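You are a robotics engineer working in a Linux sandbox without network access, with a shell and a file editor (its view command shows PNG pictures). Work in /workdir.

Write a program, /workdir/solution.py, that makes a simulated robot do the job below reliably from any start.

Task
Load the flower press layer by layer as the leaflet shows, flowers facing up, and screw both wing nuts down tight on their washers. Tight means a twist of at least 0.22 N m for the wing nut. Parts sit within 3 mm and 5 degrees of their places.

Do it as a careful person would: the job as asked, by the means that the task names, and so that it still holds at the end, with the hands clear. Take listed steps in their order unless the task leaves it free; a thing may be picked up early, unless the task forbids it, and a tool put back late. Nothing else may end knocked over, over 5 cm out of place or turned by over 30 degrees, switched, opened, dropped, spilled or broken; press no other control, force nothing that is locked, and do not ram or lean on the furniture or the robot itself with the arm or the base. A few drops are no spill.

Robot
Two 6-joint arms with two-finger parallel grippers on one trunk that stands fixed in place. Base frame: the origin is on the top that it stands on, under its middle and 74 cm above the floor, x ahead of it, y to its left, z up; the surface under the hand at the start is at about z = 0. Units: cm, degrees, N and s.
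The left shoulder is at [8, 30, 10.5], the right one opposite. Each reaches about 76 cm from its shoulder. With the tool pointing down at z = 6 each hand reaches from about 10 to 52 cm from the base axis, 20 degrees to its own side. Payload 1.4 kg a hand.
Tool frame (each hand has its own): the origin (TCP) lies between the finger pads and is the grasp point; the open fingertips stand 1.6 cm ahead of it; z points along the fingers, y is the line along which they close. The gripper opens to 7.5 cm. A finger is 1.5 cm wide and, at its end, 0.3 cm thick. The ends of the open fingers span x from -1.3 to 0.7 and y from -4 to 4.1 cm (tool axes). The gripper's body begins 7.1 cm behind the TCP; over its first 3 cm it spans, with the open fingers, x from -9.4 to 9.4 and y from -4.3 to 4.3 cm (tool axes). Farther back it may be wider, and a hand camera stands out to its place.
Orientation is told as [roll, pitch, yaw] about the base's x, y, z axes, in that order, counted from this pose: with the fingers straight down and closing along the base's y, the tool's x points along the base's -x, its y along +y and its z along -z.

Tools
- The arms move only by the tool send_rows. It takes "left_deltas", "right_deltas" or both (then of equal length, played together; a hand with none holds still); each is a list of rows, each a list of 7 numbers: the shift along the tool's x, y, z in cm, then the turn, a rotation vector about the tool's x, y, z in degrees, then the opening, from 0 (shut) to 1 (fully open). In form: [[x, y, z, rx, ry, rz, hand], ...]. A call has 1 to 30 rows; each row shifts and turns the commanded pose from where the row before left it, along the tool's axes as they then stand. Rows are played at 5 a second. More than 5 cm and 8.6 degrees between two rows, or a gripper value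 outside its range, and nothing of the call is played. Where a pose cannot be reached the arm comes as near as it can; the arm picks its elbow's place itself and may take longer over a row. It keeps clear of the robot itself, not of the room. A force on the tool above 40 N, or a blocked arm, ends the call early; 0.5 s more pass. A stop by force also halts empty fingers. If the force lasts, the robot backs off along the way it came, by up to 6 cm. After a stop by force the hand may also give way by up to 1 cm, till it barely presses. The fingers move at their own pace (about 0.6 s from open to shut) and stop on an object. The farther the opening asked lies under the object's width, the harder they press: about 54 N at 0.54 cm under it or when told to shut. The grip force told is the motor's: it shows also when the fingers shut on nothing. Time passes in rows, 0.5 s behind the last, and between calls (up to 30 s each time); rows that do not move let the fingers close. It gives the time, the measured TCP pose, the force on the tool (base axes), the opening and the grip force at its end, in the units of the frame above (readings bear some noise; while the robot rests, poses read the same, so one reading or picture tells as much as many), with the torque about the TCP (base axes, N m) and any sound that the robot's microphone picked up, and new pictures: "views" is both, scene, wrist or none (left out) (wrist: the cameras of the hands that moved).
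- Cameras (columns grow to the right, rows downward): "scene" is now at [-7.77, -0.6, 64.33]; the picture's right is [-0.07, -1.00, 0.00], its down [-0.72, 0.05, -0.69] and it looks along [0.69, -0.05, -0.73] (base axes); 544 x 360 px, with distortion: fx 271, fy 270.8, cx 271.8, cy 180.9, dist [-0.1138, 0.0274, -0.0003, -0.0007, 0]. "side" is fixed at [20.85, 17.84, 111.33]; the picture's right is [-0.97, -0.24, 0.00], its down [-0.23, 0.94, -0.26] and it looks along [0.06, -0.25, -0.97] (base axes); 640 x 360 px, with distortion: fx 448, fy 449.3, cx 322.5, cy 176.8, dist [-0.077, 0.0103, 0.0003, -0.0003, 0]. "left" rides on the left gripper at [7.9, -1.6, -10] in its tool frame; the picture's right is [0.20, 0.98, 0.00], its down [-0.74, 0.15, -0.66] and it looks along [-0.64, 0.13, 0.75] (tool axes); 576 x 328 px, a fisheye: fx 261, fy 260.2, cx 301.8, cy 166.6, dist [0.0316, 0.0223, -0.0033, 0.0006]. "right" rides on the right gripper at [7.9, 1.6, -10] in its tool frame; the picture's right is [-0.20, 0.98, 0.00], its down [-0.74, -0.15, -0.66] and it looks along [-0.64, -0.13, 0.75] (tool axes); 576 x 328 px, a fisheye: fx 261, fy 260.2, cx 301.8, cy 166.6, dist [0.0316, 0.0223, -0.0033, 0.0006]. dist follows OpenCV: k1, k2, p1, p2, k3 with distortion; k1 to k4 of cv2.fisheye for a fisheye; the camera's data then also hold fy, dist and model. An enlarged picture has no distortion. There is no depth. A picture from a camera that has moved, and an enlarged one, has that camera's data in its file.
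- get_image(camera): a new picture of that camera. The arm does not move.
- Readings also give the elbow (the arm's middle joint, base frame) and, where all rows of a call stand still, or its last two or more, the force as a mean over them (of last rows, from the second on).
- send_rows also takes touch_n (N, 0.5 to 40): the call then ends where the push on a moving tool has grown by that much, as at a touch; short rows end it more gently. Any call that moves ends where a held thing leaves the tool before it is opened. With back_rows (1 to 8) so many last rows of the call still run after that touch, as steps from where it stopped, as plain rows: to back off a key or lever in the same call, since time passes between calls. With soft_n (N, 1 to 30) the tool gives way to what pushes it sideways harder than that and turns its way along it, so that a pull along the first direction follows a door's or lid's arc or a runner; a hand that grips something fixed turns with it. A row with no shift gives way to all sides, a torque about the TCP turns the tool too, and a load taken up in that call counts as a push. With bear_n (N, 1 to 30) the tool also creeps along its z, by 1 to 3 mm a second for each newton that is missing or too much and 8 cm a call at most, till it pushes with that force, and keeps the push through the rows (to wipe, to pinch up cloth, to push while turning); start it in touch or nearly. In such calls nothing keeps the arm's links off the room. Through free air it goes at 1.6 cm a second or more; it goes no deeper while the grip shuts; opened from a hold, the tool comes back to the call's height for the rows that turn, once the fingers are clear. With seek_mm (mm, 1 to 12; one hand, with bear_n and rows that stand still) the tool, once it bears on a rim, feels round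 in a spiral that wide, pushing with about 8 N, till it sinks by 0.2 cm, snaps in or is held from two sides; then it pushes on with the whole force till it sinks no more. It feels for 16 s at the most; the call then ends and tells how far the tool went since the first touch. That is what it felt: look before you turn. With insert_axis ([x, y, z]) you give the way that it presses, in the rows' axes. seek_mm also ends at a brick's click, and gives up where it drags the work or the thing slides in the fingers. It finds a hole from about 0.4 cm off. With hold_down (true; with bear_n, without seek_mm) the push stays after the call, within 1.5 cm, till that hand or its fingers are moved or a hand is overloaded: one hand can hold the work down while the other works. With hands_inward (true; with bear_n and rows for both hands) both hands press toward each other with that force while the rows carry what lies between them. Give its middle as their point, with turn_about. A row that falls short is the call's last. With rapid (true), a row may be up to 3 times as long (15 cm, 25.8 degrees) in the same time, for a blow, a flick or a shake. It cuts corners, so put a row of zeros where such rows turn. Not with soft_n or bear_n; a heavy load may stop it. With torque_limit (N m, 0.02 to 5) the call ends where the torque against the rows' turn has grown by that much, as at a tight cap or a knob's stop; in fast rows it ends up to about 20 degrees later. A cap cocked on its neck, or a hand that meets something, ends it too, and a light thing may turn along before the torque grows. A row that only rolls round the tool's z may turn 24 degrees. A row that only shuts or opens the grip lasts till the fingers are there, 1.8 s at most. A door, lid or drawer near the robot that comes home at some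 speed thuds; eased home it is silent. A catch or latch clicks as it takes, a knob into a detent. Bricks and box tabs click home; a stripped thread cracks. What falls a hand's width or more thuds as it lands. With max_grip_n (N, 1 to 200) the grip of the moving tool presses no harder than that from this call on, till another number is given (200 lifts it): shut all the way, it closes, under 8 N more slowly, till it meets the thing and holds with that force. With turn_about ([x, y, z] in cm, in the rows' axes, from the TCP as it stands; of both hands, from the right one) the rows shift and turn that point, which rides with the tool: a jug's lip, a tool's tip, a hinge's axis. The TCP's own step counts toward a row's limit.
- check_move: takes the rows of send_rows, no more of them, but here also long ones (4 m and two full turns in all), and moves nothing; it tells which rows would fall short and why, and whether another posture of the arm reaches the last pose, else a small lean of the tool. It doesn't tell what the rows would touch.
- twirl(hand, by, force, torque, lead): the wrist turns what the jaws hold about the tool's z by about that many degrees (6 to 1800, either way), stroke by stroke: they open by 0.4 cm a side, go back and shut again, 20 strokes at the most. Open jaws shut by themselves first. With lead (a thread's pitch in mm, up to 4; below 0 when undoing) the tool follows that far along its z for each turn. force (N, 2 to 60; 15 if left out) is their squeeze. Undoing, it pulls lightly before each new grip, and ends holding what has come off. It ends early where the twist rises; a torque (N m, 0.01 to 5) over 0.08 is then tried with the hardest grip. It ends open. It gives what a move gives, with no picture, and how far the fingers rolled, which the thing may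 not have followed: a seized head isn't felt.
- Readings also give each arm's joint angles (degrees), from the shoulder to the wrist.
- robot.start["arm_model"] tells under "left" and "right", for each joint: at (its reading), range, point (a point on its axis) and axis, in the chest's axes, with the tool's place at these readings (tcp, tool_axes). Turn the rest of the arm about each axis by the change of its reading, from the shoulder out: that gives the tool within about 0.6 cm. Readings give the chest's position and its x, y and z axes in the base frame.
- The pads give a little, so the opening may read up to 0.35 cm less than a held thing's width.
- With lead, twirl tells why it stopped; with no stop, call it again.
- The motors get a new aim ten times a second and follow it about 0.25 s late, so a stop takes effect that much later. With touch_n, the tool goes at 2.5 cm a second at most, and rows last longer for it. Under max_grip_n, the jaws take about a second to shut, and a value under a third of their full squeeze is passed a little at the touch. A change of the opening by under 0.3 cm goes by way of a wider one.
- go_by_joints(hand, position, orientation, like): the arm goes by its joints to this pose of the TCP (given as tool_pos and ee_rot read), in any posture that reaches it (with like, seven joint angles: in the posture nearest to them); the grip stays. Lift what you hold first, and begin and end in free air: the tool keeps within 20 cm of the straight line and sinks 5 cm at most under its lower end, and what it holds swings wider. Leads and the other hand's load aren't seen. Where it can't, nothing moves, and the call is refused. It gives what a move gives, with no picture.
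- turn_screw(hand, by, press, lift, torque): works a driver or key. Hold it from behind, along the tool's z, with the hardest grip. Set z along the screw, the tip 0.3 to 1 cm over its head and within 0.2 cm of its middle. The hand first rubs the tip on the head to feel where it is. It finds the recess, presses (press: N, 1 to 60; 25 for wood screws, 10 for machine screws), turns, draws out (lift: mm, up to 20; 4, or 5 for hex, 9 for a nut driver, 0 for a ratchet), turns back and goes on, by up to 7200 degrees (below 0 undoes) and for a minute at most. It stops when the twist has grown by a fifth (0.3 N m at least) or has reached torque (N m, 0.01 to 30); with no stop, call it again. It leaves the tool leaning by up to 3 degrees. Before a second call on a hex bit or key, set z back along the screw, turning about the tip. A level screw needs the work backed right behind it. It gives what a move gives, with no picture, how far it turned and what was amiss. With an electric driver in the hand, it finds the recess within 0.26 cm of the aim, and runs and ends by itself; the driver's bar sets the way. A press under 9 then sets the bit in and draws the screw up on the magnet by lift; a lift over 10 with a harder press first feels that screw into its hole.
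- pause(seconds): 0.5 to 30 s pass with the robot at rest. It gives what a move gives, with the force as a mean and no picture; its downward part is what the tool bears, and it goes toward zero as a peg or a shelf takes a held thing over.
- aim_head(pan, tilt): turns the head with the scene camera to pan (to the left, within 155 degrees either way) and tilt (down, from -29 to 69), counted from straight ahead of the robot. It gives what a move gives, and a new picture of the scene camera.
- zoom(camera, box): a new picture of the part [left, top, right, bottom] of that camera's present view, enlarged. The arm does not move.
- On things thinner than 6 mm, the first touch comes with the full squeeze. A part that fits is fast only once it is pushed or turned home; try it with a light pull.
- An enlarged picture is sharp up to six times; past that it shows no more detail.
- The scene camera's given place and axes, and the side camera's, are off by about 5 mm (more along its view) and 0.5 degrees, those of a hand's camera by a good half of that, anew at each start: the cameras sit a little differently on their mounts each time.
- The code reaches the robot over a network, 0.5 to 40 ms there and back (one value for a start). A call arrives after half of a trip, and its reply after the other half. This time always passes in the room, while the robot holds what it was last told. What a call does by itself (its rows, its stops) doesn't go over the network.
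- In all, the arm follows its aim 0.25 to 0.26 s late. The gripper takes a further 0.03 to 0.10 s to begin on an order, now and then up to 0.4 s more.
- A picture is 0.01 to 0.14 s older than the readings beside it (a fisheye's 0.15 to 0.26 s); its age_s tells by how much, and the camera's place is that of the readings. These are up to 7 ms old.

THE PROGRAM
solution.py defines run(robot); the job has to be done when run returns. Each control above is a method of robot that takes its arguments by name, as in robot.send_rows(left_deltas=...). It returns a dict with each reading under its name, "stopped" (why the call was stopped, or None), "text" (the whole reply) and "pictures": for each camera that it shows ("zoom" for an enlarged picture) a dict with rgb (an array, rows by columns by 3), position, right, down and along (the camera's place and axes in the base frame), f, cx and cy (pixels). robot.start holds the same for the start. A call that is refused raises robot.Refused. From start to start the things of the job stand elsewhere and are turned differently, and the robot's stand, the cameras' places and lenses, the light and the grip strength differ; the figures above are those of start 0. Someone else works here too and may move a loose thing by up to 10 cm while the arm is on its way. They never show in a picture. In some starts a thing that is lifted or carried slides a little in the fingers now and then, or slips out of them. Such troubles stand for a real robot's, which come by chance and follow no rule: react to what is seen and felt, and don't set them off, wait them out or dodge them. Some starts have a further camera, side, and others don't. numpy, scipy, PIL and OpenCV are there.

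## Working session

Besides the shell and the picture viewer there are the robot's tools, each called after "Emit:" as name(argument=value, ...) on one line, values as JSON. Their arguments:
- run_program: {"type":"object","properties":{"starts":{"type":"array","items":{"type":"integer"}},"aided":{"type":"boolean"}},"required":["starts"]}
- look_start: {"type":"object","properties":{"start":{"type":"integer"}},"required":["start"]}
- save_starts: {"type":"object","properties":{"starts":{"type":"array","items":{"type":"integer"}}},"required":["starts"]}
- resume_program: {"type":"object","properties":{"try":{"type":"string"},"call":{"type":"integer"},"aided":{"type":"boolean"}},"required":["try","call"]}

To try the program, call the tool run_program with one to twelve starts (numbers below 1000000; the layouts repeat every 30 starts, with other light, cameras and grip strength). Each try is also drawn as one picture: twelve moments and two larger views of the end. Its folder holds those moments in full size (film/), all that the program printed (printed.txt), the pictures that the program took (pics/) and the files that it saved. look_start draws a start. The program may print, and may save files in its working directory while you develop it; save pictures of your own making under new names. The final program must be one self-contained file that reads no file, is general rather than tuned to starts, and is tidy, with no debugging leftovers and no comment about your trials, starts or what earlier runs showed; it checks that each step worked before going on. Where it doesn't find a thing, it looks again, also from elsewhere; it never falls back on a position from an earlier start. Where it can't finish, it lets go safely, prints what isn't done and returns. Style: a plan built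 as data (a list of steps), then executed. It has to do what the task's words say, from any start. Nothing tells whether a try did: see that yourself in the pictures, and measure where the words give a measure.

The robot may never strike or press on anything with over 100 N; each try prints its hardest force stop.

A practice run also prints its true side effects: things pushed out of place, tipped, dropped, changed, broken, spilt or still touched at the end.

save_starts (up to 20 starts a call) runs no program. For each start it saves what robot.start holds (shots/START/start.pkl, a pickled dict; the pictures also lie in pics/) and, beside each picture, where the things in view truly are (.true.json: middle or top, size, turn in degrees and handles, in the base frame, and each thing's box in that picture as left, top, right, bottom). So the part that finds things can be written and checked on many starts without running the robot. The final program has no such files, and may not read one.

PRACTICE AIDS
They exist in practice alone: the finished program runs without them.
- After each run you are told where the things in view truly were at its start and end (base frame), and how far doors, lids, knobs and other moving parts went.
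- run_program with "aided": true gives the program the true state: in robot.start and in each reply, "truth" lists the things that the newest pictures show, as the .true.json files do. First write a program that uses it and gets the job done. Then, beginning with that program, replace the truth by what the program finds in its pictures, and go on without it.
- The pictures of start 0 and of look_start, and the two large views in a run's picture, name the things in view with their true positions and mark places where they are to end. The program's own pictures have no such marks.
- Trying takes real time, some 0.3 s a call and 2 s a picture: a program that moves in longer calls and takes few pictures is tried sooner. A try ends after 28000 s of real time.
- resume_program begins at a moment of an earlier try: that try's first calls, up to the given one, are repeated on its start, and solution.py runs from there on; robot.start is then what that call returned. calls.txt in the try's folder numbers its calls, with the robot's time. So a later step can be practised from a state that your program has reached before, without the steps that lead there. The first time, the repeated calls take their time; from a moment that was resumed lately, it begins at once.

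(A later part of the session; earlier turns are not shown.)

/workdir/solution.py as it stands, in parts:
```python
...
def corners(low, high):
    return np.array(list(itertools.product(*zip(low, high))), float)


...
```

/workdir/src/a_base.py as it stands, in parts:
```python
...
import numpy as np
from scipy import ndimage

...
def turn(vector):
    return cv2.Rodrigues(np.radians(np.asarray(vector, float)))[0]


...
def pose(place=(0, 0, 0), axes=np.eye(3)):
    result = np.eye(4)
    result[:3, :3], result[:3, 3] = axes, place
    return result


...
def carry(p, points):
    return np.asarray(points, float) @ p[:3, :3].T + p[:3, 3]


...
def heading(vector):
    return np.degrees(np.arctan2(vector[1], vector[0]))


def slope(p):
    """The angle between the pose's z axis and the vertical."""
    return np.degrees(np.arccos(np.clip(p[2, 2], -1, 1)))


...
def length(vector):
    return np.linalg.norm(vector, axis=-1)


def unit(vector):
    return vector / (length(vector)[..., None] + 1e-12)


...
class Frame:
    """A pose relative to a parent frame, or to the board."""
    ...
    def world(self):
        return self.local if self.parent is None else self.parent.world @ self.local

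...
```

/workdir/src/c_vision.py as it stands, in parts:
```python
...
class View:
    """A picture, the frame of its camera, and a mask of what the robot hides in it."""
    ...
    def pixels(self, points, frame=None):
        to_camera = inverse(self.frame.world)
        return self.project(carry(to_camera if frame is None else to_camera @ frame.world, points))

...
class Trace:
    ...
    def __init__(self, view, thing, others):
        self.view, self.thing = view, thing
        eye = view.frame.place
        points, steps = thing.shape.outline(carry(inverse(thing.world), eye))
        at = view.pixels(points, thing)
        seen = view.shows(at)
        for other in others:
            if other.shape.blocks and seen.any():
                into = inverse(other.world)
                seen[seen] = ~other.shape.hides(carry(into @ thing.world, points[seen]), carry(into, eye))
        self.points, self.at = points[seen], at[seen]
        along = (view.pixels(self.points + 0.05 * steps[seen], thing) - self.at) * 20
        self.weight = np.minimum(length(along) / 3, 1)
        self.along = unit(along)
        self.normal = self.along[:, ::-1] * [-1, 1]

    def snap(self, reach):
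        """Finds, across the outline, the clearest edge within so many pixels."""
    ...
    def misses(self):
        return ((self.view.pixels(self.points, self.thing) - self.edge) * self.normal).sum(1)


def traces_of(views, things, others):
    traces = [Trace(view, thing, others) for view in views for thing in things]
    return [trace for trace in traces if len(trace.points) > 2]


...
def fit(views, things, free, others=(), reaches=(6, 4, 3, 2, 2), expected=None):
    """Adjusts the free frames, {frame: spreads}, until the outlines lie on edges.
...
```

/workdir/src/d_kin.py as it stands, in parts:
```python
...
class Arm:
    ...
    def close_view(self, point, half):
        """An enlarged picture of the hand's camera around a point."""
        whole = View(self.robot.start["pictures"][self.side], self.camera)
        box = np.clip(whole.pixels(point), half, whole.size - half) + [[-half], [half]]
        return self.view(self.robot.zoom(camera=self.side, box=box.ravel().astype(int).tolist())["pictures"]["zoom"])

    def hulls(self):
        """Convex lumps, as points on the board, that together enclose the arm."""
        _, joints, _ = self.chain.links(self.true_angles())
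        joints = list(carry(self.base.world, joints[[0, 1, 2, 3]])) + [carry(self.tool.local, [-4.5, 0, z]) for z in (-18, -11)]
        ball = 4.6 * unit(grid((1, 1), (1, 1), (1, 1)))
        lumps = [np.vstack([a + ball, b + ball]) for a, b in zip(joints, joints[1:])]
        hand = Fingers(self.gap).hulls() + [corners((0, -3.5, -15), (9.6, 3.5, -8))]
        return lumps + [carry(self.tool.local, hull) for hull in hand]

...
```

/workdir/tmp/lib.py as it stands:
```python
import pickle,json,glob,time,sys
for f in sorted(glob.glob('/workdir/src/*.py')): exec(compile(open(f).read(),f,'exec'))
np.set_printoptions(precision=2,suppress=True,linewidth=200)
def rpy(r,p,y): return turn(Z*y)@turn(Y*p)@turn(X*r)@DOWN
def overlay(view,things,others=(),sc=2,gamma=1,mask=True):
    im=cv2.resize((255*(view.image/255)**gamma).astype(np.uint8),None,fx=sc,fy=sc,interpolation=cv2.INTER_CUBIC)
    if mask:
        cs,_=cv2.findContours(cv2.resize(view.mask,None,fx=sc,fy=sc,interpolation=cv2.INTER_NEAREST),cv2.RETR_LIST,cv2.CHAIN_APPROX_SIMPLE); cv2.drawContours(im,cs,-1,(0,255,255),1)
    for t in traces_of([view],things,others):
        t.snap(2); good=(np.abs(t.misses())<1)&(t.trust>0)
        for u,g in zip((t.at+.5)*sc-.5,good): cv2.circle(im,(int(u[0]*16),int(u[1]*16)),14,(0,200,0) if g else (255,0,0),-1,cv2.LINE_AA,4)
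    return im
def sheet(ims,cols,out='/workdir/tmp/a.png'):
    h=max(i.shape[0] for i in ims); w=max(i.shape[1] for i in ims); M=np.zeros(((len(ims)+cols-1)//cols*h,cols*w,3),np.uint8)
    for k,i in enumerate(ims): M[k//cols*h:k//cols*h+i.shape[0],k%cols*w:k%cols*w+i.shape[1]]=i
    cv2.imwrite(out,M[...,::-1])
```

View /workdir/tmp/a.png

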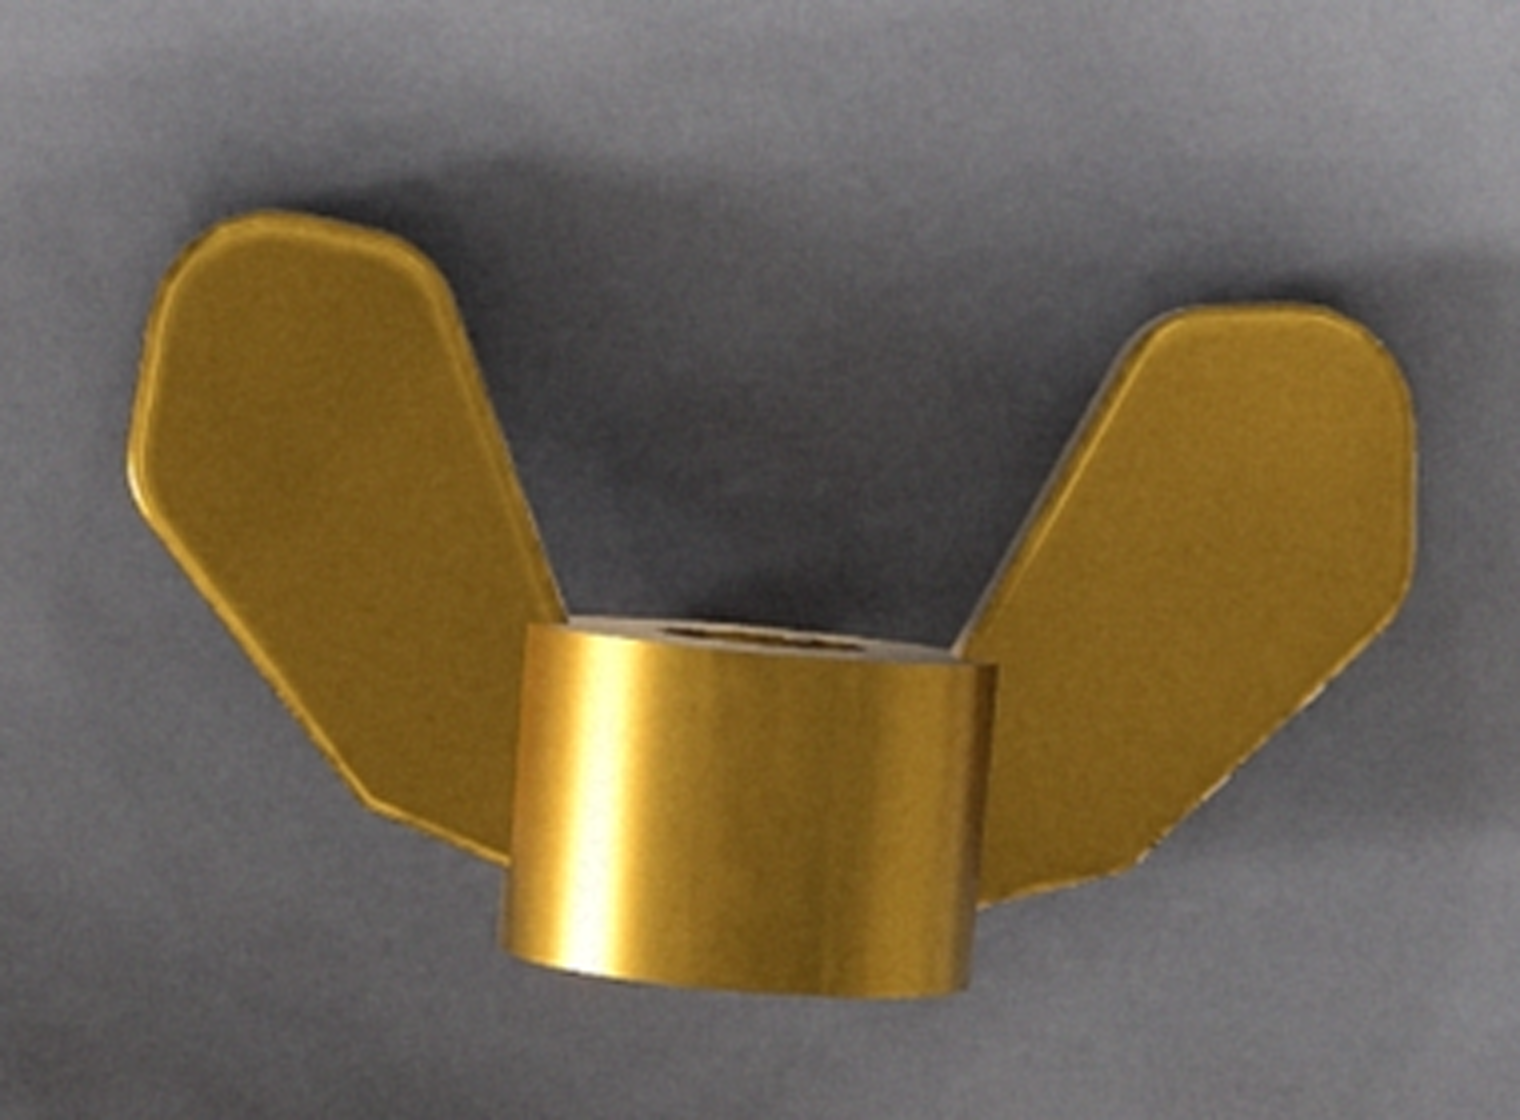

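View /workdir/tmp/b.png

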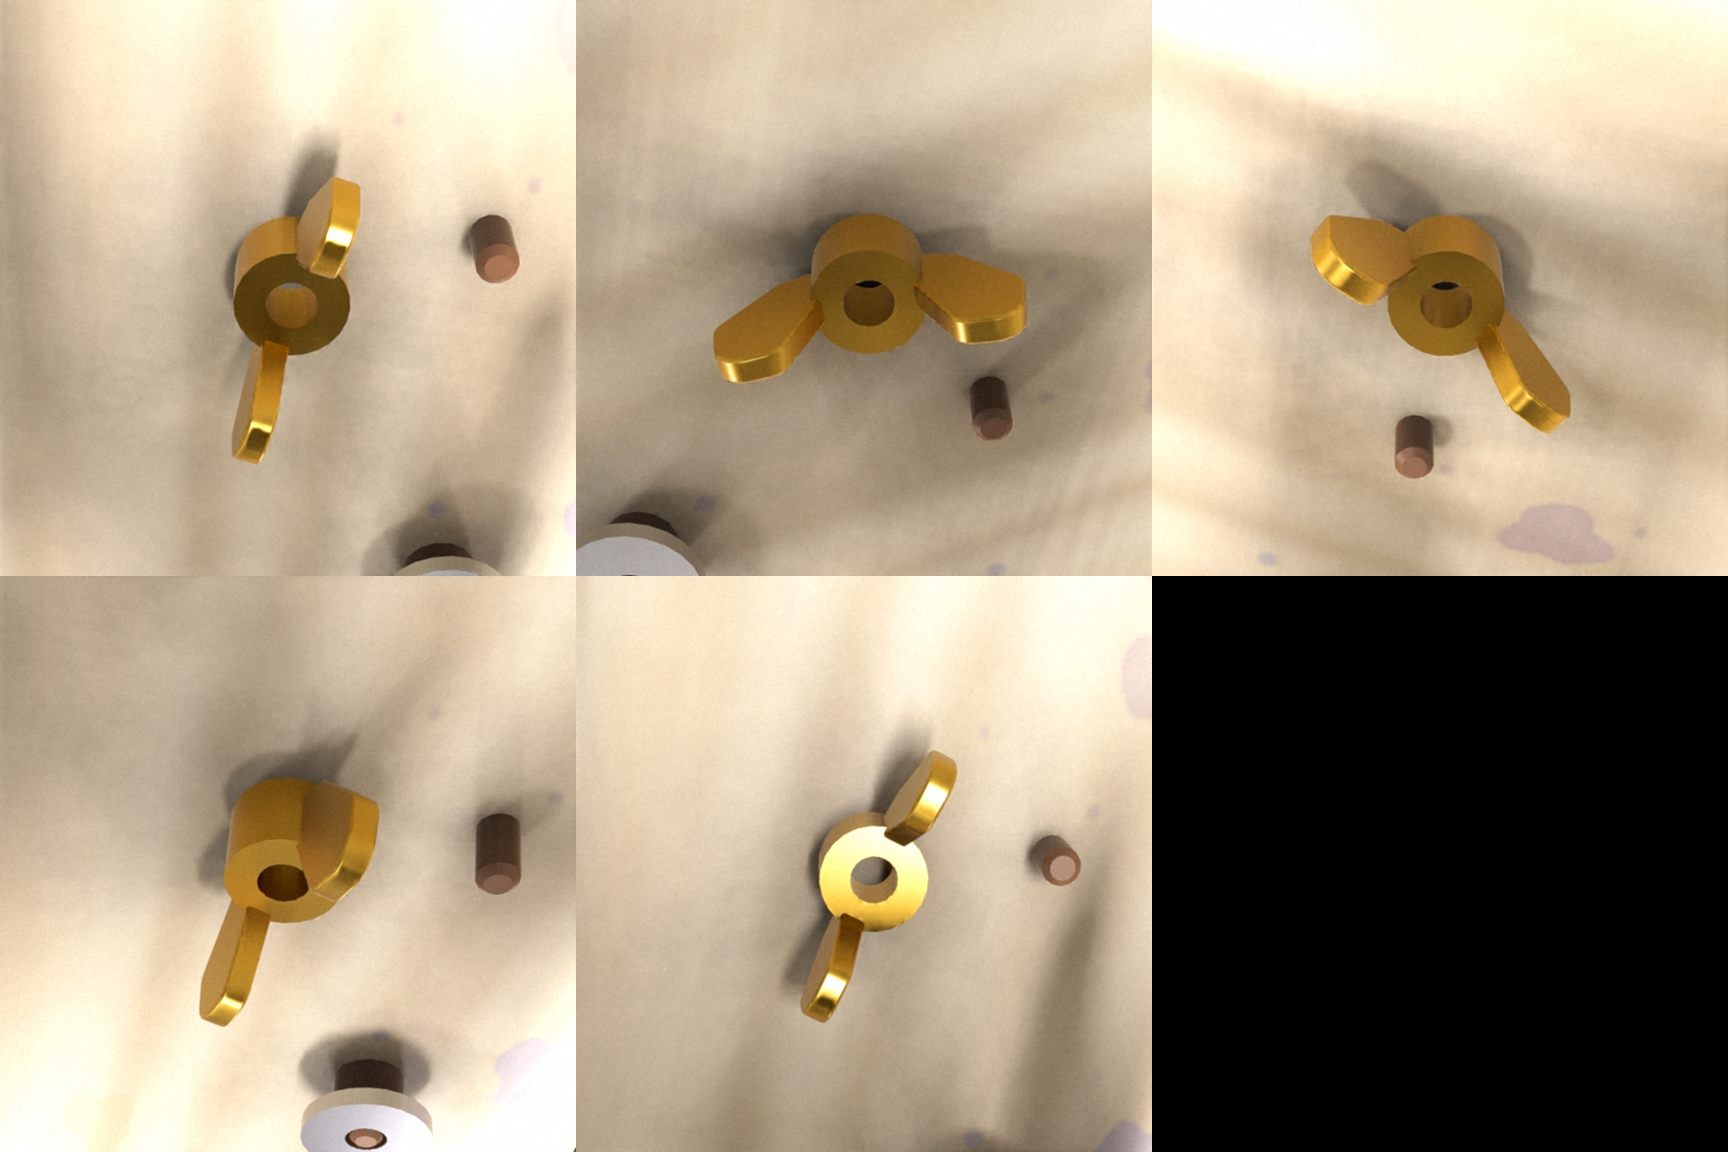

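```bash
cd /workdir && cp src/b_shapes.py tmp/b_shapes_old.py && sed -i 's/^from scipy import ndimage$/from scipy import ndimage, spatial/' src/a_base.py && cat > src/b_shapes.py <<'E'

# ---------------------------------------------------------------- shapes of the things

def line(start, end, spacing=0.3, trim=0.12):
    """Points along an edge, and the step from each to the next."""
    start, end = np.array(start, float), np.array(end, float)
    span = length(end - start)
    count = max(1, int(span / spacing))
    margin = min(0.5, max(trim / span, 0.5 / count))
    return start + np.linspace(margin, 1 - margin, count)[:, None] * (end - start), np.tile((end - start) / count, (count, 1))


def ring(middle, radius, count=20):
    angle = np.arange(count) * 2 * np.pi / count
    out = np.c_[np.cos(angle), np.sin(angle), 0 * angle]
    return middle + radius * out, np.cross(Z, out) * radius * 2 * np.pi / count


def joined(pieces):
    return tuple(np.concatenate(column) for column in zip(*pieces))


def box(one, other):
    return np.array(list(itertools.product(*zip(one, other))), float)


def post(x, y, radius, foot, top, sides=16):
    return np.vstack([ring(np.array([x, y, z]), radius, sides)[0] for z in (foot, top)])


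class Shape:
    """Convex solids, each given by its corners, and the level rims (x, y, z, radius) of holes."""

    def __init__(self, solids, rims=(), spacing=0.3):
        self.solids, self.corners = solids, np.vstack(solids)
        self.rims = [ring(np.array(rim[:3]), rim[3], 20) for rim in rims]
        planes, edges = [], []
        for solid in solids:
            hull = spatial.ConvexHull(solid)
            planes.append(np.unique(hull.equations.round(6), axis=0))
            for i, j in np.argwhere(hull.neighbors > np.arange(len(hull.neighbors))[:, None]):
                faces = hull.equations[[i, hull.neighbors[i, j]]]
                cosine = faces[0, :3] @ faces[1, :3]
                if cosine < 0.9999:
                    ends = solid[np.delete(hull.simplices[i], j)]
                    points, steps = line(*ends, min(spacing, max(0.12, length(ends[1] - ends[0]) / 20)), 0.4 * spacing)
                    edges.append((points, steps, np.tile(faces, (len(points), 1, 1)), np.full(len(points), cosine < 0.5)))
        self.points, self.steps, self.faces, self.sharp = joined(edges)
        self.planes, self.firsts = np.vstack(planes), np.cumsum([0] + [len(p) for p in planes[:-1]])
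        self.middle = (self.corners.min(0) + self.corners.max(0)) / 2
        self.radius = length(self.corners - self.middle).max()

    def outline(self, eye):
        facing = (self.faces @ np.r_[eye, 1] > 0).sum(1)
        shown = (facing == 1) | ((facing == 2) & self.sharp)
        return joined([(self.points[shown], self.steps[shown])] + self.rims)

    def hides(self, points, eye):
        """Which of the points lie behind or inside a solid."""
        hidden = length(np.cross(unit(points - eye), self.middle - eye)) < self.radius
        if hidden.any():
            here = points[hidden] @ self.planes[:, :3].T + self.planes[:, 3] + 0.02
            rise = self.planes @ np.r_[eye, 1] + 0.02 - here + 1e-9
            enter = np.maximum.reduceat(np.where(rise < 0, -here / rise, 0), self.firsts, 1)
            leave = np.minimum.reduceat(np.where(rise > 0, -here / rise, 1), self.firsts, 1)
            hidden[hidden] = (leave > np.maximum(enter, 0)).any(1)
        return hidden

    def clearance(self, points):
        """About how far each point lies outside the solids."""
        return np.maximum.reduceat(points @ self.planes[:, :3].T + self.planes[:, 3], self.firsts, 1).min(1)


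class Thing(Frame):
    def __init__(self, kind, shape, local, parent=None):
        super().__init__(local, parent)
        self.kind, self.shape = kind, shape


BOARD_TOP, RAIL_TOP, BASE_TOP, BOLT_TOP, PEG_TOP = 1.8, 2.6, 3.8, 8.5, 2.75
BOARD_BOX = np.array([[-19.5, -38, 0], [13.5, 38, BOARD_TOP]])
HALF_WIDTH, HALF_LENGTH, BOLT_Y = 2.6, 8.8, 7.3
WASHER_RADIUS, BOSS_RADIUS, BOSS_HEIGHT, WING_SPAN = 1.1, 0.75, 1.0, 4.0
WING = [(0.6, 0.2), (1.2, 0.41), (2.0, 1.3), (1.97, 1.88), (1.86, 2.1), (1.65, 2.2), (1.17, 2.15), (1.04, 2.0), (0.6, 1.03)]
THICKNESS = {"card": 0.4, "yellow sheet": 0.4, "blue sheet": 0.4, "blotter": 0.4, "plate": 1.2, "washer": 0.25}


def board_shape():
    solids = [box(*BOARD_BOX)] + [post(-11, y, 0.27, BOARD_TOP, PEG_TOP - 0.12) for y in (-9, 9)]
    for s in (-1, 1):
        solids += [box((2.68 * s, -7.48, BOARD_TOP), (3.48 * s, 7.48, 2.7)),
                   box((-1.56, 8.88 * s, BOARD_TOP), (1.56, 9.68 * s, 2.7))]
        solids += [box((-18.3, y - 0.38, BOARD_TOP), (12.4 if s > 0 else 4.1, y + 0.38, RAIL_TOP)) for y in (20.3 * s, 30.7 * s)]
    return Shape(solids)


def press_shape():
    return Shape([box((-HALF_WIDTH, -HALF_LENGTH, BOARD_TOP), (HALF_WIDTH, HALF_LENGTH, BASE_TOP))]
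                 + [post(0, y, 0.29, BASE_TOP, BOLT_TOP - 0.12) for y in (-BOLT_Y, BOLT_Y)])


def part_shape(kind):
    """A part's origin is the middle of its underside; a nut's wings stand along its y axis."""
    if kind == "nut":
        wings = [np.array([(x, s * y, z) for y, z in WING for x in (-0.15, 0.15)]) for s in (-1, 1)]
        return Shape([post(0, 0, BOSS_RADIUS, 0, BOSS_HEIGHT, 32)] + wings, [(0, 0, z, 0.32) for z in (0, BOSS_HEIGHT)], 0.12)
    top = THICKNESS[kind]
    if kind == "washer":
        return Shape([post(0, 0, WASHER_RADIUS, 0, top, 40)], [(0, 0, top, 0.34)], 0.12)
    return Shape([box((-HALF_WIDTH, -HALF_LENGTH, 0), (HALF_WIDTH, HALF_LENGTH, top))],
                 [(0, y, top, 0.4) for y in (-BOLT_Y, BOLT_Y)])


class Fingers:
    """The silhouette of the fingers in the tool's axes, as the hand's camera sees it."""
    TIP = 1.55

    def __init__(self, gap):
        self.gap = gap

    def outline(self, eye):
        pieces = []
        for s in (-1, 1):
            tip, knee, root, front, back, heel = self.placed(s, [
                (0.62, 0.26, 1.48), (0.68, 0.71, -1.29), (0.69, 2.3, -5.1),
                (0.62, 0, 1.48), (-0.7, 0, 1.48), (-4.36, 0.13, -3)])
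            pieces += [line(tip, knee, 0.15, 0.3), line(knee, root, 0.2, 0.4), line(tip, front, 0.08, 0.09),
                       line(front, back, 0.2, 0.25), line(back, heel, 0.25, 0.5)]
        return joined(pieces)

    def placed(self, side, points):
        return (np.array(points, float) + [0, self.gap / 2, 0]) * [1, side, 1]

    def hulls(self):
        levels = [(self.TIP, -0.7, 0.28), (-1.3, -3.0, 0.72), (-5.8, -6.6, 2.65), (-7.1, -7.6, 2.7)]
        slices = [box((back, 0, z), (0.7, thick, z))[::2] for z, back, thick in levels]
        body = [box((-9.4, y, -10), (1.0, y + 3.5, -6.9)) for y in (-7, -3.5, 0, 3.5)]
        return [self.placed(s, np.vstack(pair)) for s in (-1, 1) for pair in zip(slices, slices[1:])] + body
E
sed -i 's/if other.shape.blocks and seen.any():/if seen.any():/' src/c_vision.py && sed -i 's/corners((0, -3.5, -15)/box((0, -3.5, -15)/' src/d_kin.py && sed -i 's/^        box = np.clip(whole.pixels/        edges = np.clip(whole.pixels/; s/box=box.ravel()/box=edges.ravel()/' src/d_kin.py
cat > tmp/n3.py <<'E'
exec(open('tmp/lib.py').read())
from scipy.optimize import least_squares
sh=part_shape('nut')
def gold(v):
    im=cv2.GaussianBlur(v.image,(0,0),1); return (im[...,2]<0.5*im[...,1])&(im[...,0]>im[...,1])
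data=[]
for k in (1,7,19):
  c,log=pickle.load(open(f'runs/009_start{k}/log.pkl','rb'))
  for side in ('right','left'):
    z=[l for l in log if l[0]=='zoom' and l[1]==side]; T=z[0][6]
    vs=[View(l[2],Frame(l[3])) for l in z]; ms=[gold(v) for v in vs]
    best=None
    for tilt in ([0] if not T.get('tilt') else [61,90,116]):
      for hd in range(0,360,15):
        R=turn(Z*hd)@turn(Y*tilt); P=pose(np.array(T['centre'])-c-R@[0,0,1.1],R); s=0
        for v,m in zip(vs,ms):
            im=np.zeros(m.shape,np.uint8)
            for so in sh.solids: cv2.fillConvexPoly(im,cv2.convexHull(v.pixels(carry(P,so)).astype(np.int32)),1)
            s+=(im&m).sum()/(im|m).sum()
        if best is None or s>best[0]: best=(s,P)
    n=Thing('nut',sh,best[1]); t=time.time()
    q=fit(vs,[n],{n:[1]*3+[20]*3},[n],(30,25,20,15,10,8))
    q=fit(vs,[n],{n:[1]*3+[20]*3}|{v.frame:[.03]*3+[.15]*3 for v in vs},[n],(8,6,4,3,2,2))
    print(k,side,best[0]/len(vs),q[n],carry(n.world,[0,0,1.1])+c,T['centre'],slope(n.world),heading(n.world[:3,1]),T['yaw'],carry(n.world,sh.corners)[:,2].min(),time.time()-t)
    data.append((vs,n))
sheet([overlay(v,[n],[n],1) for vs,n in data[:4] for v in vs[:3]],4)
pickle.dump([([(dict(rgb=v.image.astype(np.uint8),f=v.focal[0],cx=v.centre[0],cy=v.centre[1]),v.frame.local) for v in vs],n.local) for vs,n in data],open('tmp/nuts.pkl','wb'))
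E
python tmp/n3.py
```

```text
1 right 0.7523415722302131 (np.float64(0.6567759727007688), np.float64(854.6591619071278)) [ 15.48 -16.09   0.7 ] [15.5, -16.1, 0.7] 88.1933047672878 -9.229520563100849 -9.0 -0.0832893947060237 0.26180028915405273
1 left 0.8036022586212189 (np.float64(0.6486917568518458), np.float64(670.0905037431519)) [22.78  5.54  3.  ] [22.8, 5.5, 2.9] 0.10457935184714642 137.6163250002372 138.0 1.89522649514807 0.2097771167755127
7 right 0.7498763742635155 (np.float64(0.7295874665575618), np.float64(826.3780185560374)) [ 13.28 -16.56   0.63] [13.3, -16.6, 0.6] 116.47094944138277 -67.01157540875028 113.0 -0.002397894620807861 0.248931884765625
7 left 0.7284047175482671 (np.float64(0.6548282016004983), np.float64(838.8870878864246)) [23.91  5.41  2.94] [23.9, 5.4, 2.9] 0.023051713817164598 -106.88482147623517 73.0 1.8381055766943315 0.2520618438720703
19 right 0.7107378028034516 (np.float64(0.6041566220483635), np.float64(845.262092525909)) [ 17.28 -17.55   1.18] [17.3, -17.6, 1.2] 60.165535433672204 65.50863878246821 -115.0 -0.019356227052817254 0.27185654640197754
19 left 0.8343870970118847 (np.float64(0.6407760323043968), np.float64(667.4466541787821)) [21.27 -2.59  3.01] [21.3, -2.6, 2.9] 0.2697482714127711 -107.15260094665189 73.0 1.9099439757898404 0.20898723602294922
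```

View /workdir/tmp/a.png

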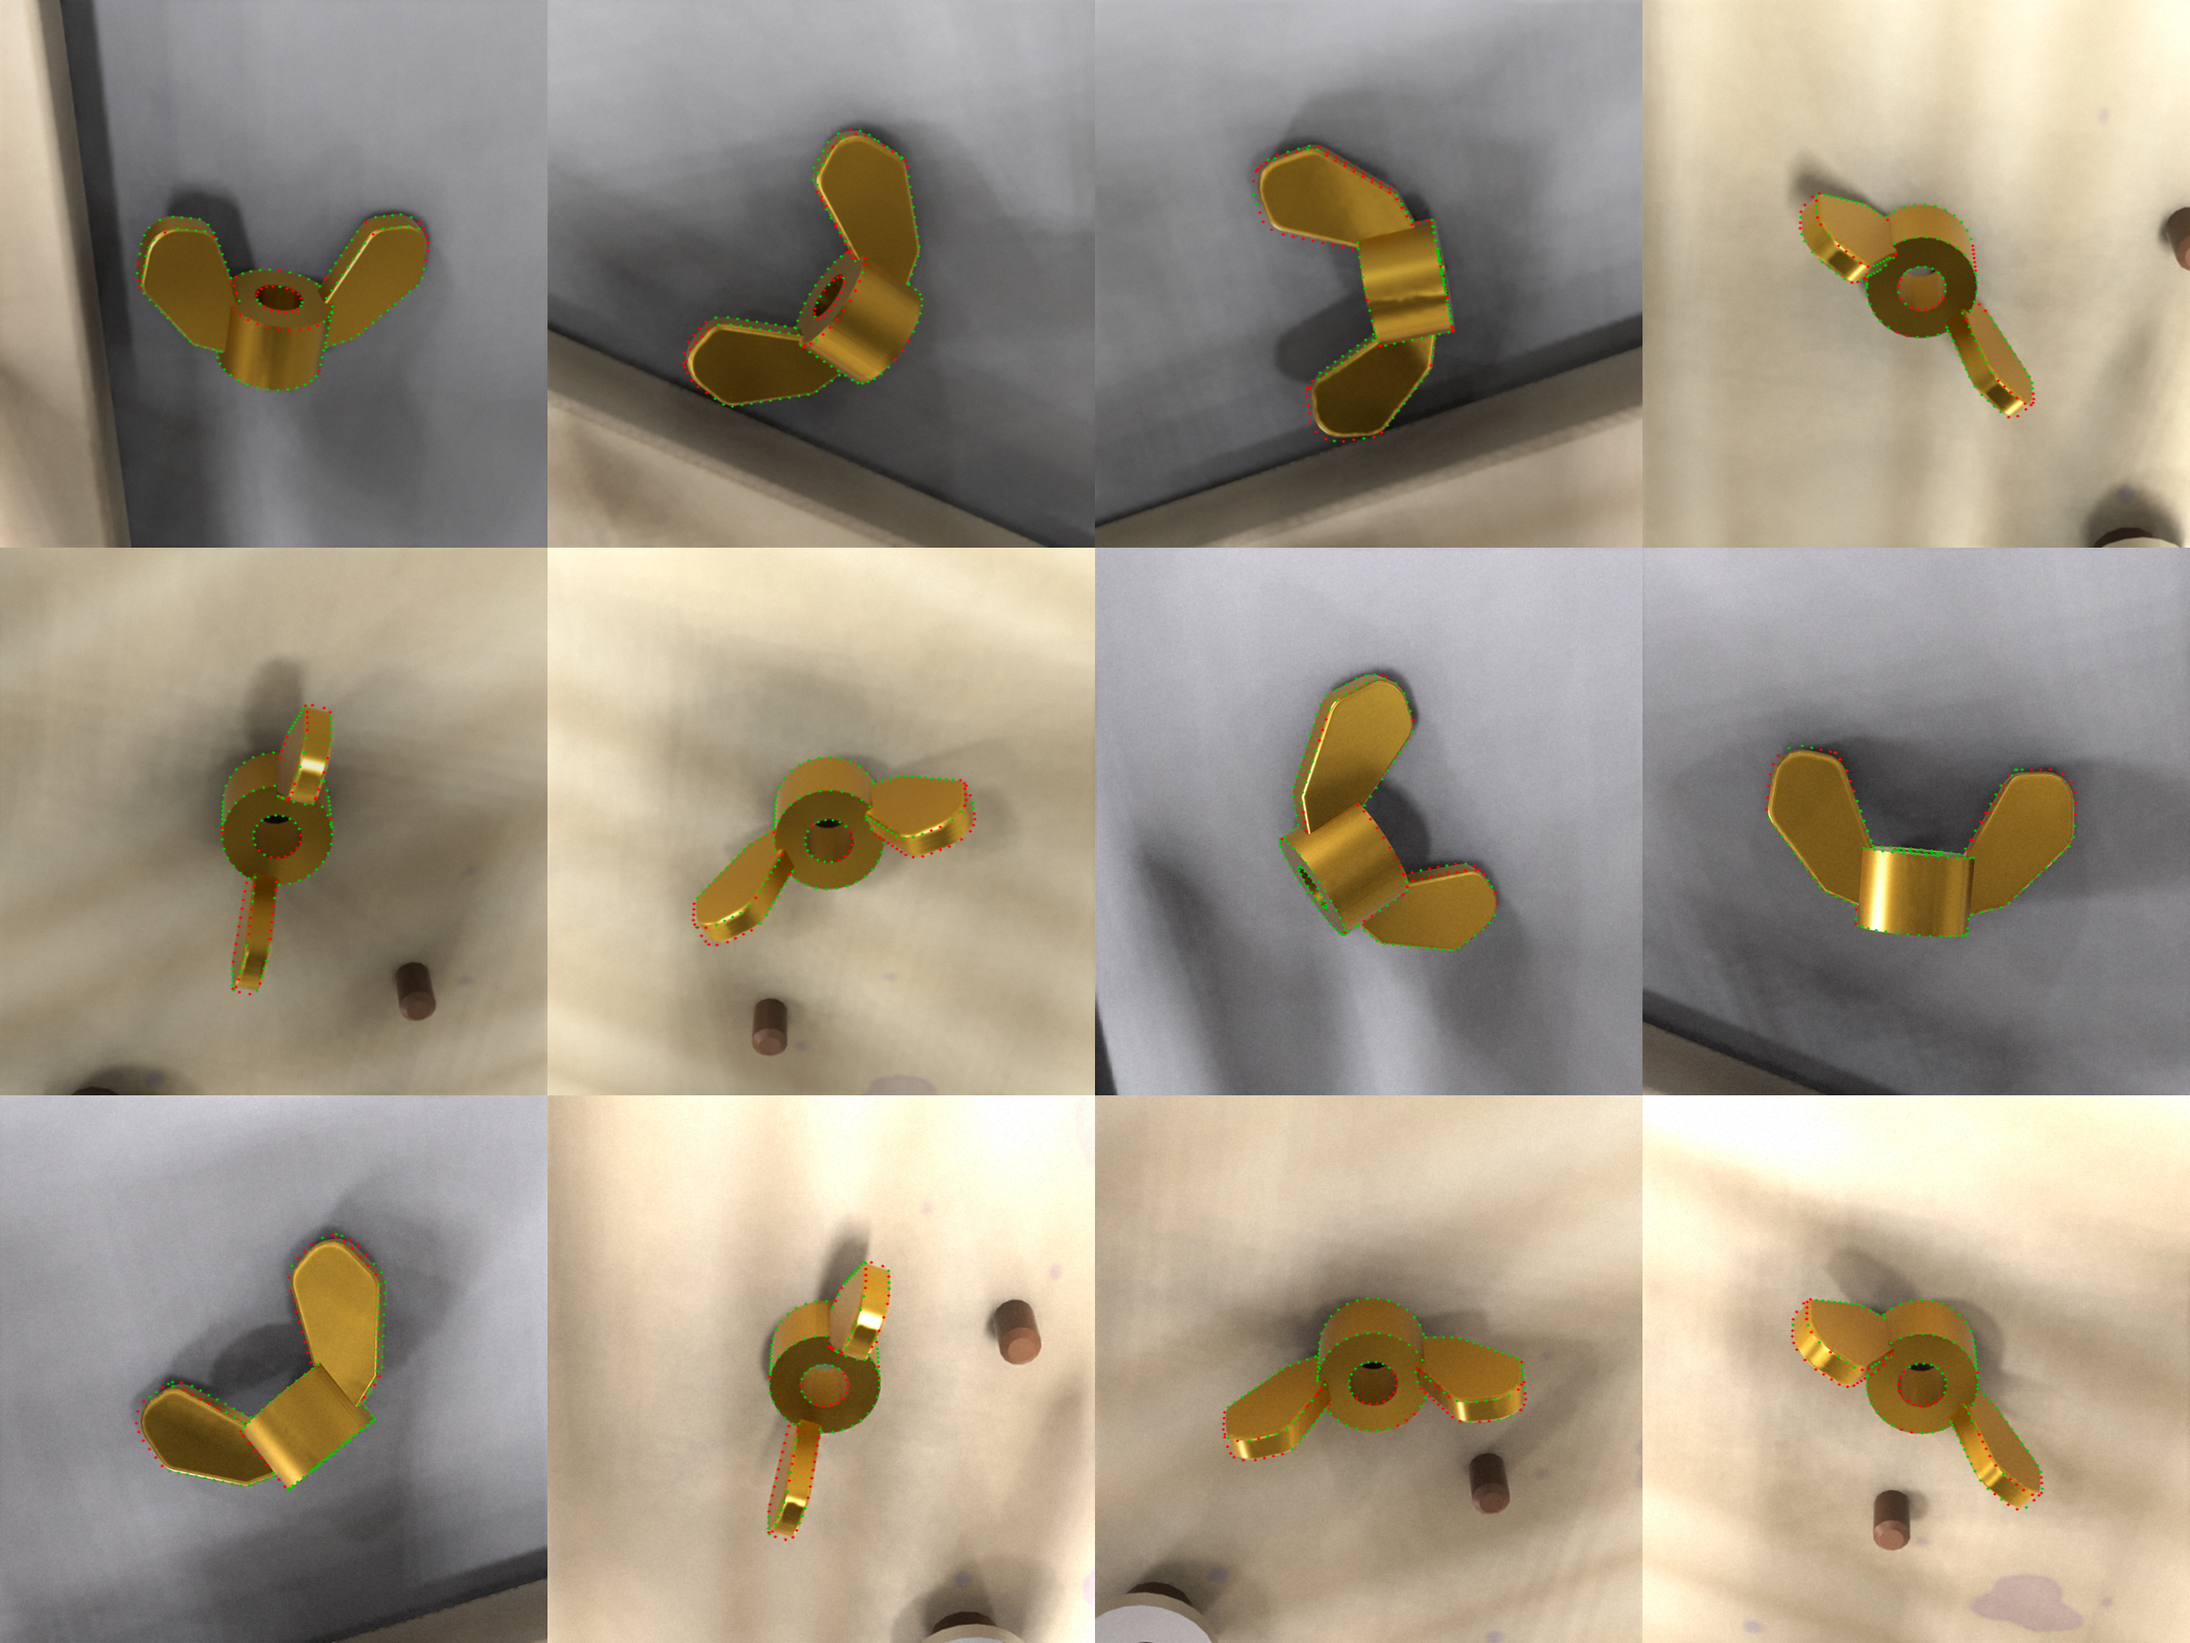

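```bash
cd /workdir && cat > tmp/n4.py <<'E'
exec(open('tmp/lib.py').read())
D=[([View(p,Frame(P)) for p,P in vs],Thing('nut',None,N)) for vs,N in pickle.load(open('tmp/nuts.pkl','rb'))]
p=np.r_[np.array(WING).ravel()*1.,.15,.75,1.0,.32]
def make(p):
    wings=[np.array([(x,s*y,z) for y,z in p[:18].reshape(-1,2) for x in (-p[18],p[18])]) for s in(-1,1)]
    return Shape([post(0,0,p[19],0,p[20],32)]+wings,[(0,0,z,p[21]) for z in (0,p[20])],0.12)
def score(p):
    sh=make(p); a=b=0
    for vs,n in D:
        n.shape=sh
        for t in traces_of(vs,[n],[n]):
            t.snap(4); a+=t.trust@np.exp(-t.misses()**2/2/1.2**2); b+=t.weight.sum()
    return a/b
for rd,st in enumerate((.015,.015,.01,.01,.005,.005)):
    s=score(p)
    for i in range(2,22):
        for d in (-st,st):
            q=p.copy(); q[i]+=d; s2=score(q)
            if s2>s: s,p=s2,q; break
    score(p)
    for vs,n in D: fit(vs,[n],{n:[1]*3+[20]*3}|{v.frame:[.01]*3+[.05]*3 for v in vs},[n],(4,3,2))
    np.set_printoptions(precision=3); print(s,p,flush=True)
E
time python tmp/n4.py
```

```text
0.744718828508865 [0.6   0.2   1.2   0.41  1.985 1.285 1.955 1.88  1.86  2.085 1.65  2.185 1.185 2.135 1.055 2.    0.615 1.03  0.15  0.75  1.015 0.335]
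0.7964619791888898 [0.6   0.2   1.2   0.41  1.985 1.285 1.955 1.865 1.86  2.07  1.65  2.17  1.2   2.135 1.055 2.    0.615 1.015 0.15  0.75  1.015 0.335]
0.8139885493132064 [0.6   0.2   1.2   0.41  1.985 1.295 1.955 1.855 1.85  2.06  1.65  2.16  1.19  2.135 1.055 2.    0.615 1.015 0.16  0.75  1.015 0.335]
0.8243609862165301 [0.6   0.2   1.2   0.41  1.985 1.305 1.955 1.845 1.85  2.05  1.66  2.16  1.2   2.125 1.055 2.    0.615 1.015 0.16  0.75  1.015 0.335]
0.8326038055473423 [0.6   0.2   1.2   0.415 1.985 1.305 1.95  1.84  1.855 2.05  1.665 2.155 1.195 2.125 1.06  2.005 0.61  1.02  0.16  0.755 1.015 0.33 ]
0.8373257031222444 [0.6   0.2   1.205 0.42  1.99  1.305 1.95  1.84  1.855 2.045 1.665 2.155 1.195 2.125 1.065 2.01  0.61  1.015 0.16  0.755 1.015 0.33 ]
real	0m21.805s
user	0m22.530s
sys	0m0.144s
```

```bash
cd /workdir && python - <<'E'
import re
s=open('src/b_shapes.py').read()
s=re.sub(r'WING = .*\n','WING = [(0.6, 0.2), (1.205, 0.42), (1.99, 1.305), (1.95, 1.84), (1.855, 2.045), (1.665, 2.155), (1.195, 2.125),\n        (1.065, 2.01), (0.61, 1.015)]\n',s)
s=s.replace('(-0.15, 0.15)','(-0.16, 0.16)').replace('z, 0.32)','z, 0.33)').replace('1.1, 0.75, 1.0, 4.0','1.1, 0.75, 1.01, 4.0')
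s=s.replace("""    solids = [box(*BOARD_BOX)] + [post(-11, y, 0.27, BOARD_TOP, PEG_TOP - 0.12) for y in (-9, 9)]
    for s in (-1, 1):
""","""    solids = [box(*BOARD_BOX)]
    for s in (-1, 1):
        solids += [post(-11, 9 * s, 0.27, BOARD_TOP, PEG_TOP - 0.12), post(-11, 3 * s, 0.55, BOARD_TOP, PEG_TOP)]
""")
open('src/b_shapes.py','w').write(s)
E
cat tmp/c1.py; cat tmp/j2.py | head -40; python - <<'E'
import pickle,numpy as np
for k in range(30):
    s=pickle.load(open(f'/workdir/shots/{k}/start.pkl','rb')); p=s['pictures']['scene']
    print(k,s['head pan, tilt'],np.round(p['position'],1),round(p['f']),np.percentile(p['rgb'],[50,90,99]).astype(int),list(s['pictures']))
E
```

```text
exec(open('tmp/lib.py').read())
# board search + colours in the start pictures
def locate(st):
    base=Frame(pose()); cam=Frame(camera_pose(st['pictures']['scene']),base); v=View(st['pictures']['scene'],cam)
    board=Frame(pose([35,0,0])); th=[Thing('board',board_shape(),pose(),board),Thing('press',press_shape(),pose(),board)]
    s=search([v],th,board,grid((12,.6),(24,.6),0,0,0,0),th,1.5)
    s2=search([v],th,board,grid((1,.3),(1,.3),0,0,0,(4,.5)),th,1.0)
    base.local=inverse(board.local); board.local=pose(); c0=cam.local
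    q=fit([v],th,{base:[2,2,0,0,0,2],cam:[.3,.3,.3,.3,.3,.3]},th,(4,3,2,2,2))
    return v,th,base,s,s2,q
for k in range(30):
    st=pickle.load(open(f'shots/{k}/start.pkl','rb')); T=json.load(open(f'shots/{k}/pics/000_scene.true.json'))['things']; c=np.array([t for t in T if t['name']=='press base'][0]['centre'])*[1,1,0]
    t0=time.time(); v,th,base,s,s2,q=locate(st); b=inverse(base.local)
    bw=np.median(v.sample(v.pixels(np.array([[x,y,1.8] for x in(-8,-6,6,8,10) for y in range(-14,15,2)]))),0)
    col=lambda x,y,z:np.median(v.sample(v.pixels(np.array([[x+a,y+bb,z] for a in(-1.8,0,1.8) for bb in range(-6,7,2)]))),0)/bw
    print(k,b[:3,3]-c,turn_of(b[:3,:3])[2].round(1),s.round(2),s2.round(2),[round(float(a[0]),2) for a in q.values()],round(time.time()-t0,1),bw.round(),*[col(*p) for p in[(-15,25.5,3),(-6.8,25.5,3),(1.4,25.5,3),(-6.8,-25.5,3.8),(1.4,-25.5,3),(0,0,3.8)]])
exec(open('tmp/lib.py').read())
def kit():
    th=[Thing('board',board_shape(),pose()),Thing('press',press_shape(),pose())]
    for x,y,t in [(-15,25.5,.4),(-6.8,25.5,.4),(1.4,25.5,.4),(9.6,25.5,.4),(-15,-25.5,.4),(-6.8,-25.5,1.2),(1.4,-25.5,.4)]: th.append(Thing('s',strip_shape(t),pose([x,y,2.6+t/2])))
    for y in(-3,3): th.append(Thing('w',Shape(rims=[(0,0,0,1.1),(0,0,0,.34)]),pose([-11,y,2.99])))
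    return th
def mount(st,side):
    m0=inverse(read_pose(st,side))@camera_pose(st['pictures'][side]); m=Frame(m0); v=View(st['pictures'][side],m); f=[Thing('f',Fingers(st[side+'_finger_gap']),pose())]
    search([v],f,m,grid((.9,.1),(.7,.1),0,0,0,0)); q=fit([v],f,{m:[.3]*3+[.2]*3},reaches=(6,5,4,3,2,2),expected={m:m0}); return m.local,q[f[0]]
B=pose([-37.5,3,0])
def pnp(p,r,side,M,th,guess):
    tool=Frame(guess); cam=Frame(M,tool); v=View(p,cam)
    for h in Fingers(r[side+'_finger_gap']).hulls(): v.hide(h,tool,3)
    cam.attach(None); search([v],th,cam,grid(0,0,0,(6,1.2),(6,1.2),(7.2,1.2)),th,2.5)
    q=fit([v],th,{cam:[1]*3+[3]*3},th,(12,9,7,5,3,2,2)); return cam.local@inverse(M),sum(a*b for a,b in q.values())/sum(b for a,b in q.values()),v
if __name__=='__main__':
  out=[]
  for k in(1,5,6):
    st=pickle.load(open(f'shots/{k}/start.pkl','rb')); th=kit()
    for side in('right','left'):
      M,qq=mount(st,side); K=Chain(st['arm_model'][side],np.array(st['chest position'])); print(k,side,M[:3,3],qq)
      logs=[('005',[l for l in pickle.load(open(f'runs/005_start{k}/log.pkl','rb')) if l[2] is not None])]
      if side=='right': logs.append(('007',pickle.load(open(f'runs/007_start{k}/log.pkl','rb'))[2]))
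      for name,log in logs:
        for tag,s,r,p,c in log:
            if p is None or s!=side: continue
            t0=time.time(); T,good,v=pnp(p,r,side,M,th,B@read_pose(r,side)); qr=K.solve(read_pose(r,side),np.array(r[side+'_joint angles'])[JOINTS]); qt=K.solve(inverse(B)@T,qr)
            out.append((k,side,name,qr,inverse(B)@T,good))
            if name=="007": print(qr,qt-qr,round(good,2))
  pickle.dump(out,open('tmp/pnp2.pkl','wb')); sheet([overlay(v,th,th,2)],1)
0 [-4.1, 46.5] [-7.8 -0.6 64.3] 271 [165 202 243] ['scene', 'right', 'left', 'side']
1 [-1.4, 57.7] [-8.9 -0.2 62.8] 309 [158 209 255] ['scene', 'right', 'left', 'side']
2 [-7.9, 49.0] [-8.  -1.1 64. ] 301 [159 202 238] ['scene', 'right', 'left', 'side']
3 [-8.2, 63.1] [-9.6 -0.9 62.2] 253 [179 239 255] ['scene', 'right', 'left', 'side']
4 [-7.0, 58.8] [-9.1 -0.9 62.7] 253 [167 224 255] ['scene', 'right', 'left', 'side']
5 [-4.5, 57.7] [-8.9 -0.6 62.8] 309 [164 218 254] ['scene', 'right', 'left', 'side']
6 [-7.4, 58.0] [-9.  -0.9 62.8] 294 [169 221 255] ['scene', 'right', 'left', 'side']
7 [-6.0, 56.6] [-8.8 -0.8 63. ] 313 [160 212 254] ['scene', 'right', 'left', 'side']
8 [-7.2, 61.0] [-9.3 -0.8 62.4] 262 [175 231 255] ['scene', 'right', 'left', 'side']
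9 [-9.6, 51.0] [-8.3 -1.3 63.7] 285 [167 209 255] ['scene', 'right', 'left', 'side']
10 [-13.2, 65.8] [-10.1  -1.4  61.9] 268 [129 188 241] ['scene', 'right', 'left', 'side']
11 [-2.2, 58.3] [-9.  -0.3 62.8] 289 [141 188 251] ['scene', 'right', 'left', 'side']
12 [-4.3, 60.5] [-9.2 -0.5 62.5] 309 [145 185 230] ['scene', 'right', 'left', 'side']
13 [2.8, 54.7] [-8.4  0.4 63.1] 275 [145 178 225] ['scene', 'right', 'left', 'side']
14 [-7.8, 56.5] [-8.8 -1.  63. ] 290 [175 231 255] ['scene', 'right', 'left', 'side']
15 [-2.1, 58.8] [-9.  -0.2 62.7] 271 [147 199 252] ['scene', 'right', 'left', 'side']
16 [-4.1, 60.4] [-9.2 -0.5 62.5] 247 [164 212 255] ['scene', 'right', 'left', 'side']
17 [-5.4, 59.6] [-9.1 -0.6 62.6] 263 [155 202 252] ['scene', 'right', 'left', 'side']
18 [-0.6, 61.0] [-9.3 -0.1 62.4] 259 [153 209 255] ['scene', 'right', 'left', 'side']
19 [-5.8, 54.9] [-8.6 -0.8 63.2] 305 [152 194 234] ['scene', 'right', 'left', 'side']
20 [-1.3, 50.9] [-8.2 -0.2 63.7] 265 [148 197 254] ['scene', 'right', 'left', 'side']
21 [-3.5, 57.7] [-8.9 -0.4 62.8] 304 [153 204 250] ['scene', 'right', 'left', 'side']
22 [6.1, 56.2] [-8.8  0.8 63. ] 245 [179 224 255] ['scene', 'right', 'left', 'side']
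23 [-8.1, 59.6] [-9.2 -1.  62.6] 257 [174 229 255] ['scene', 'right', 'left', 'side']
24 [-1.0, 57.5] [-8.9 -0.1 62.8] 305 [135 181 226] ['scene', 'right', 'left', 'side']
25 [0.4, 62.6] [-9.5  0.  62.2] 268 [155 201 242] ['scene', 'right', 'left', 'side']
26 [-9.1, 59.1] [-9.1 -1.1 62.6] 308 [146 198 245] ['scene', 'right', 'left', 'side']
27 [-7.7, 66.0] [-10.   -0.8  61.9] 260 [170 224 252] ['scene', 'right', 'left', 'side']
28 [-7.9, 58.8] [-9.1 -1.  62.7] 311 [171 232 255] ['scene', 'right', 'left', 'side']
29 [-7.9, 62.2] [-9.5 -0.9 62.3] 287 [154 207 251] ['scene', 'right', 'left', 'side']
```

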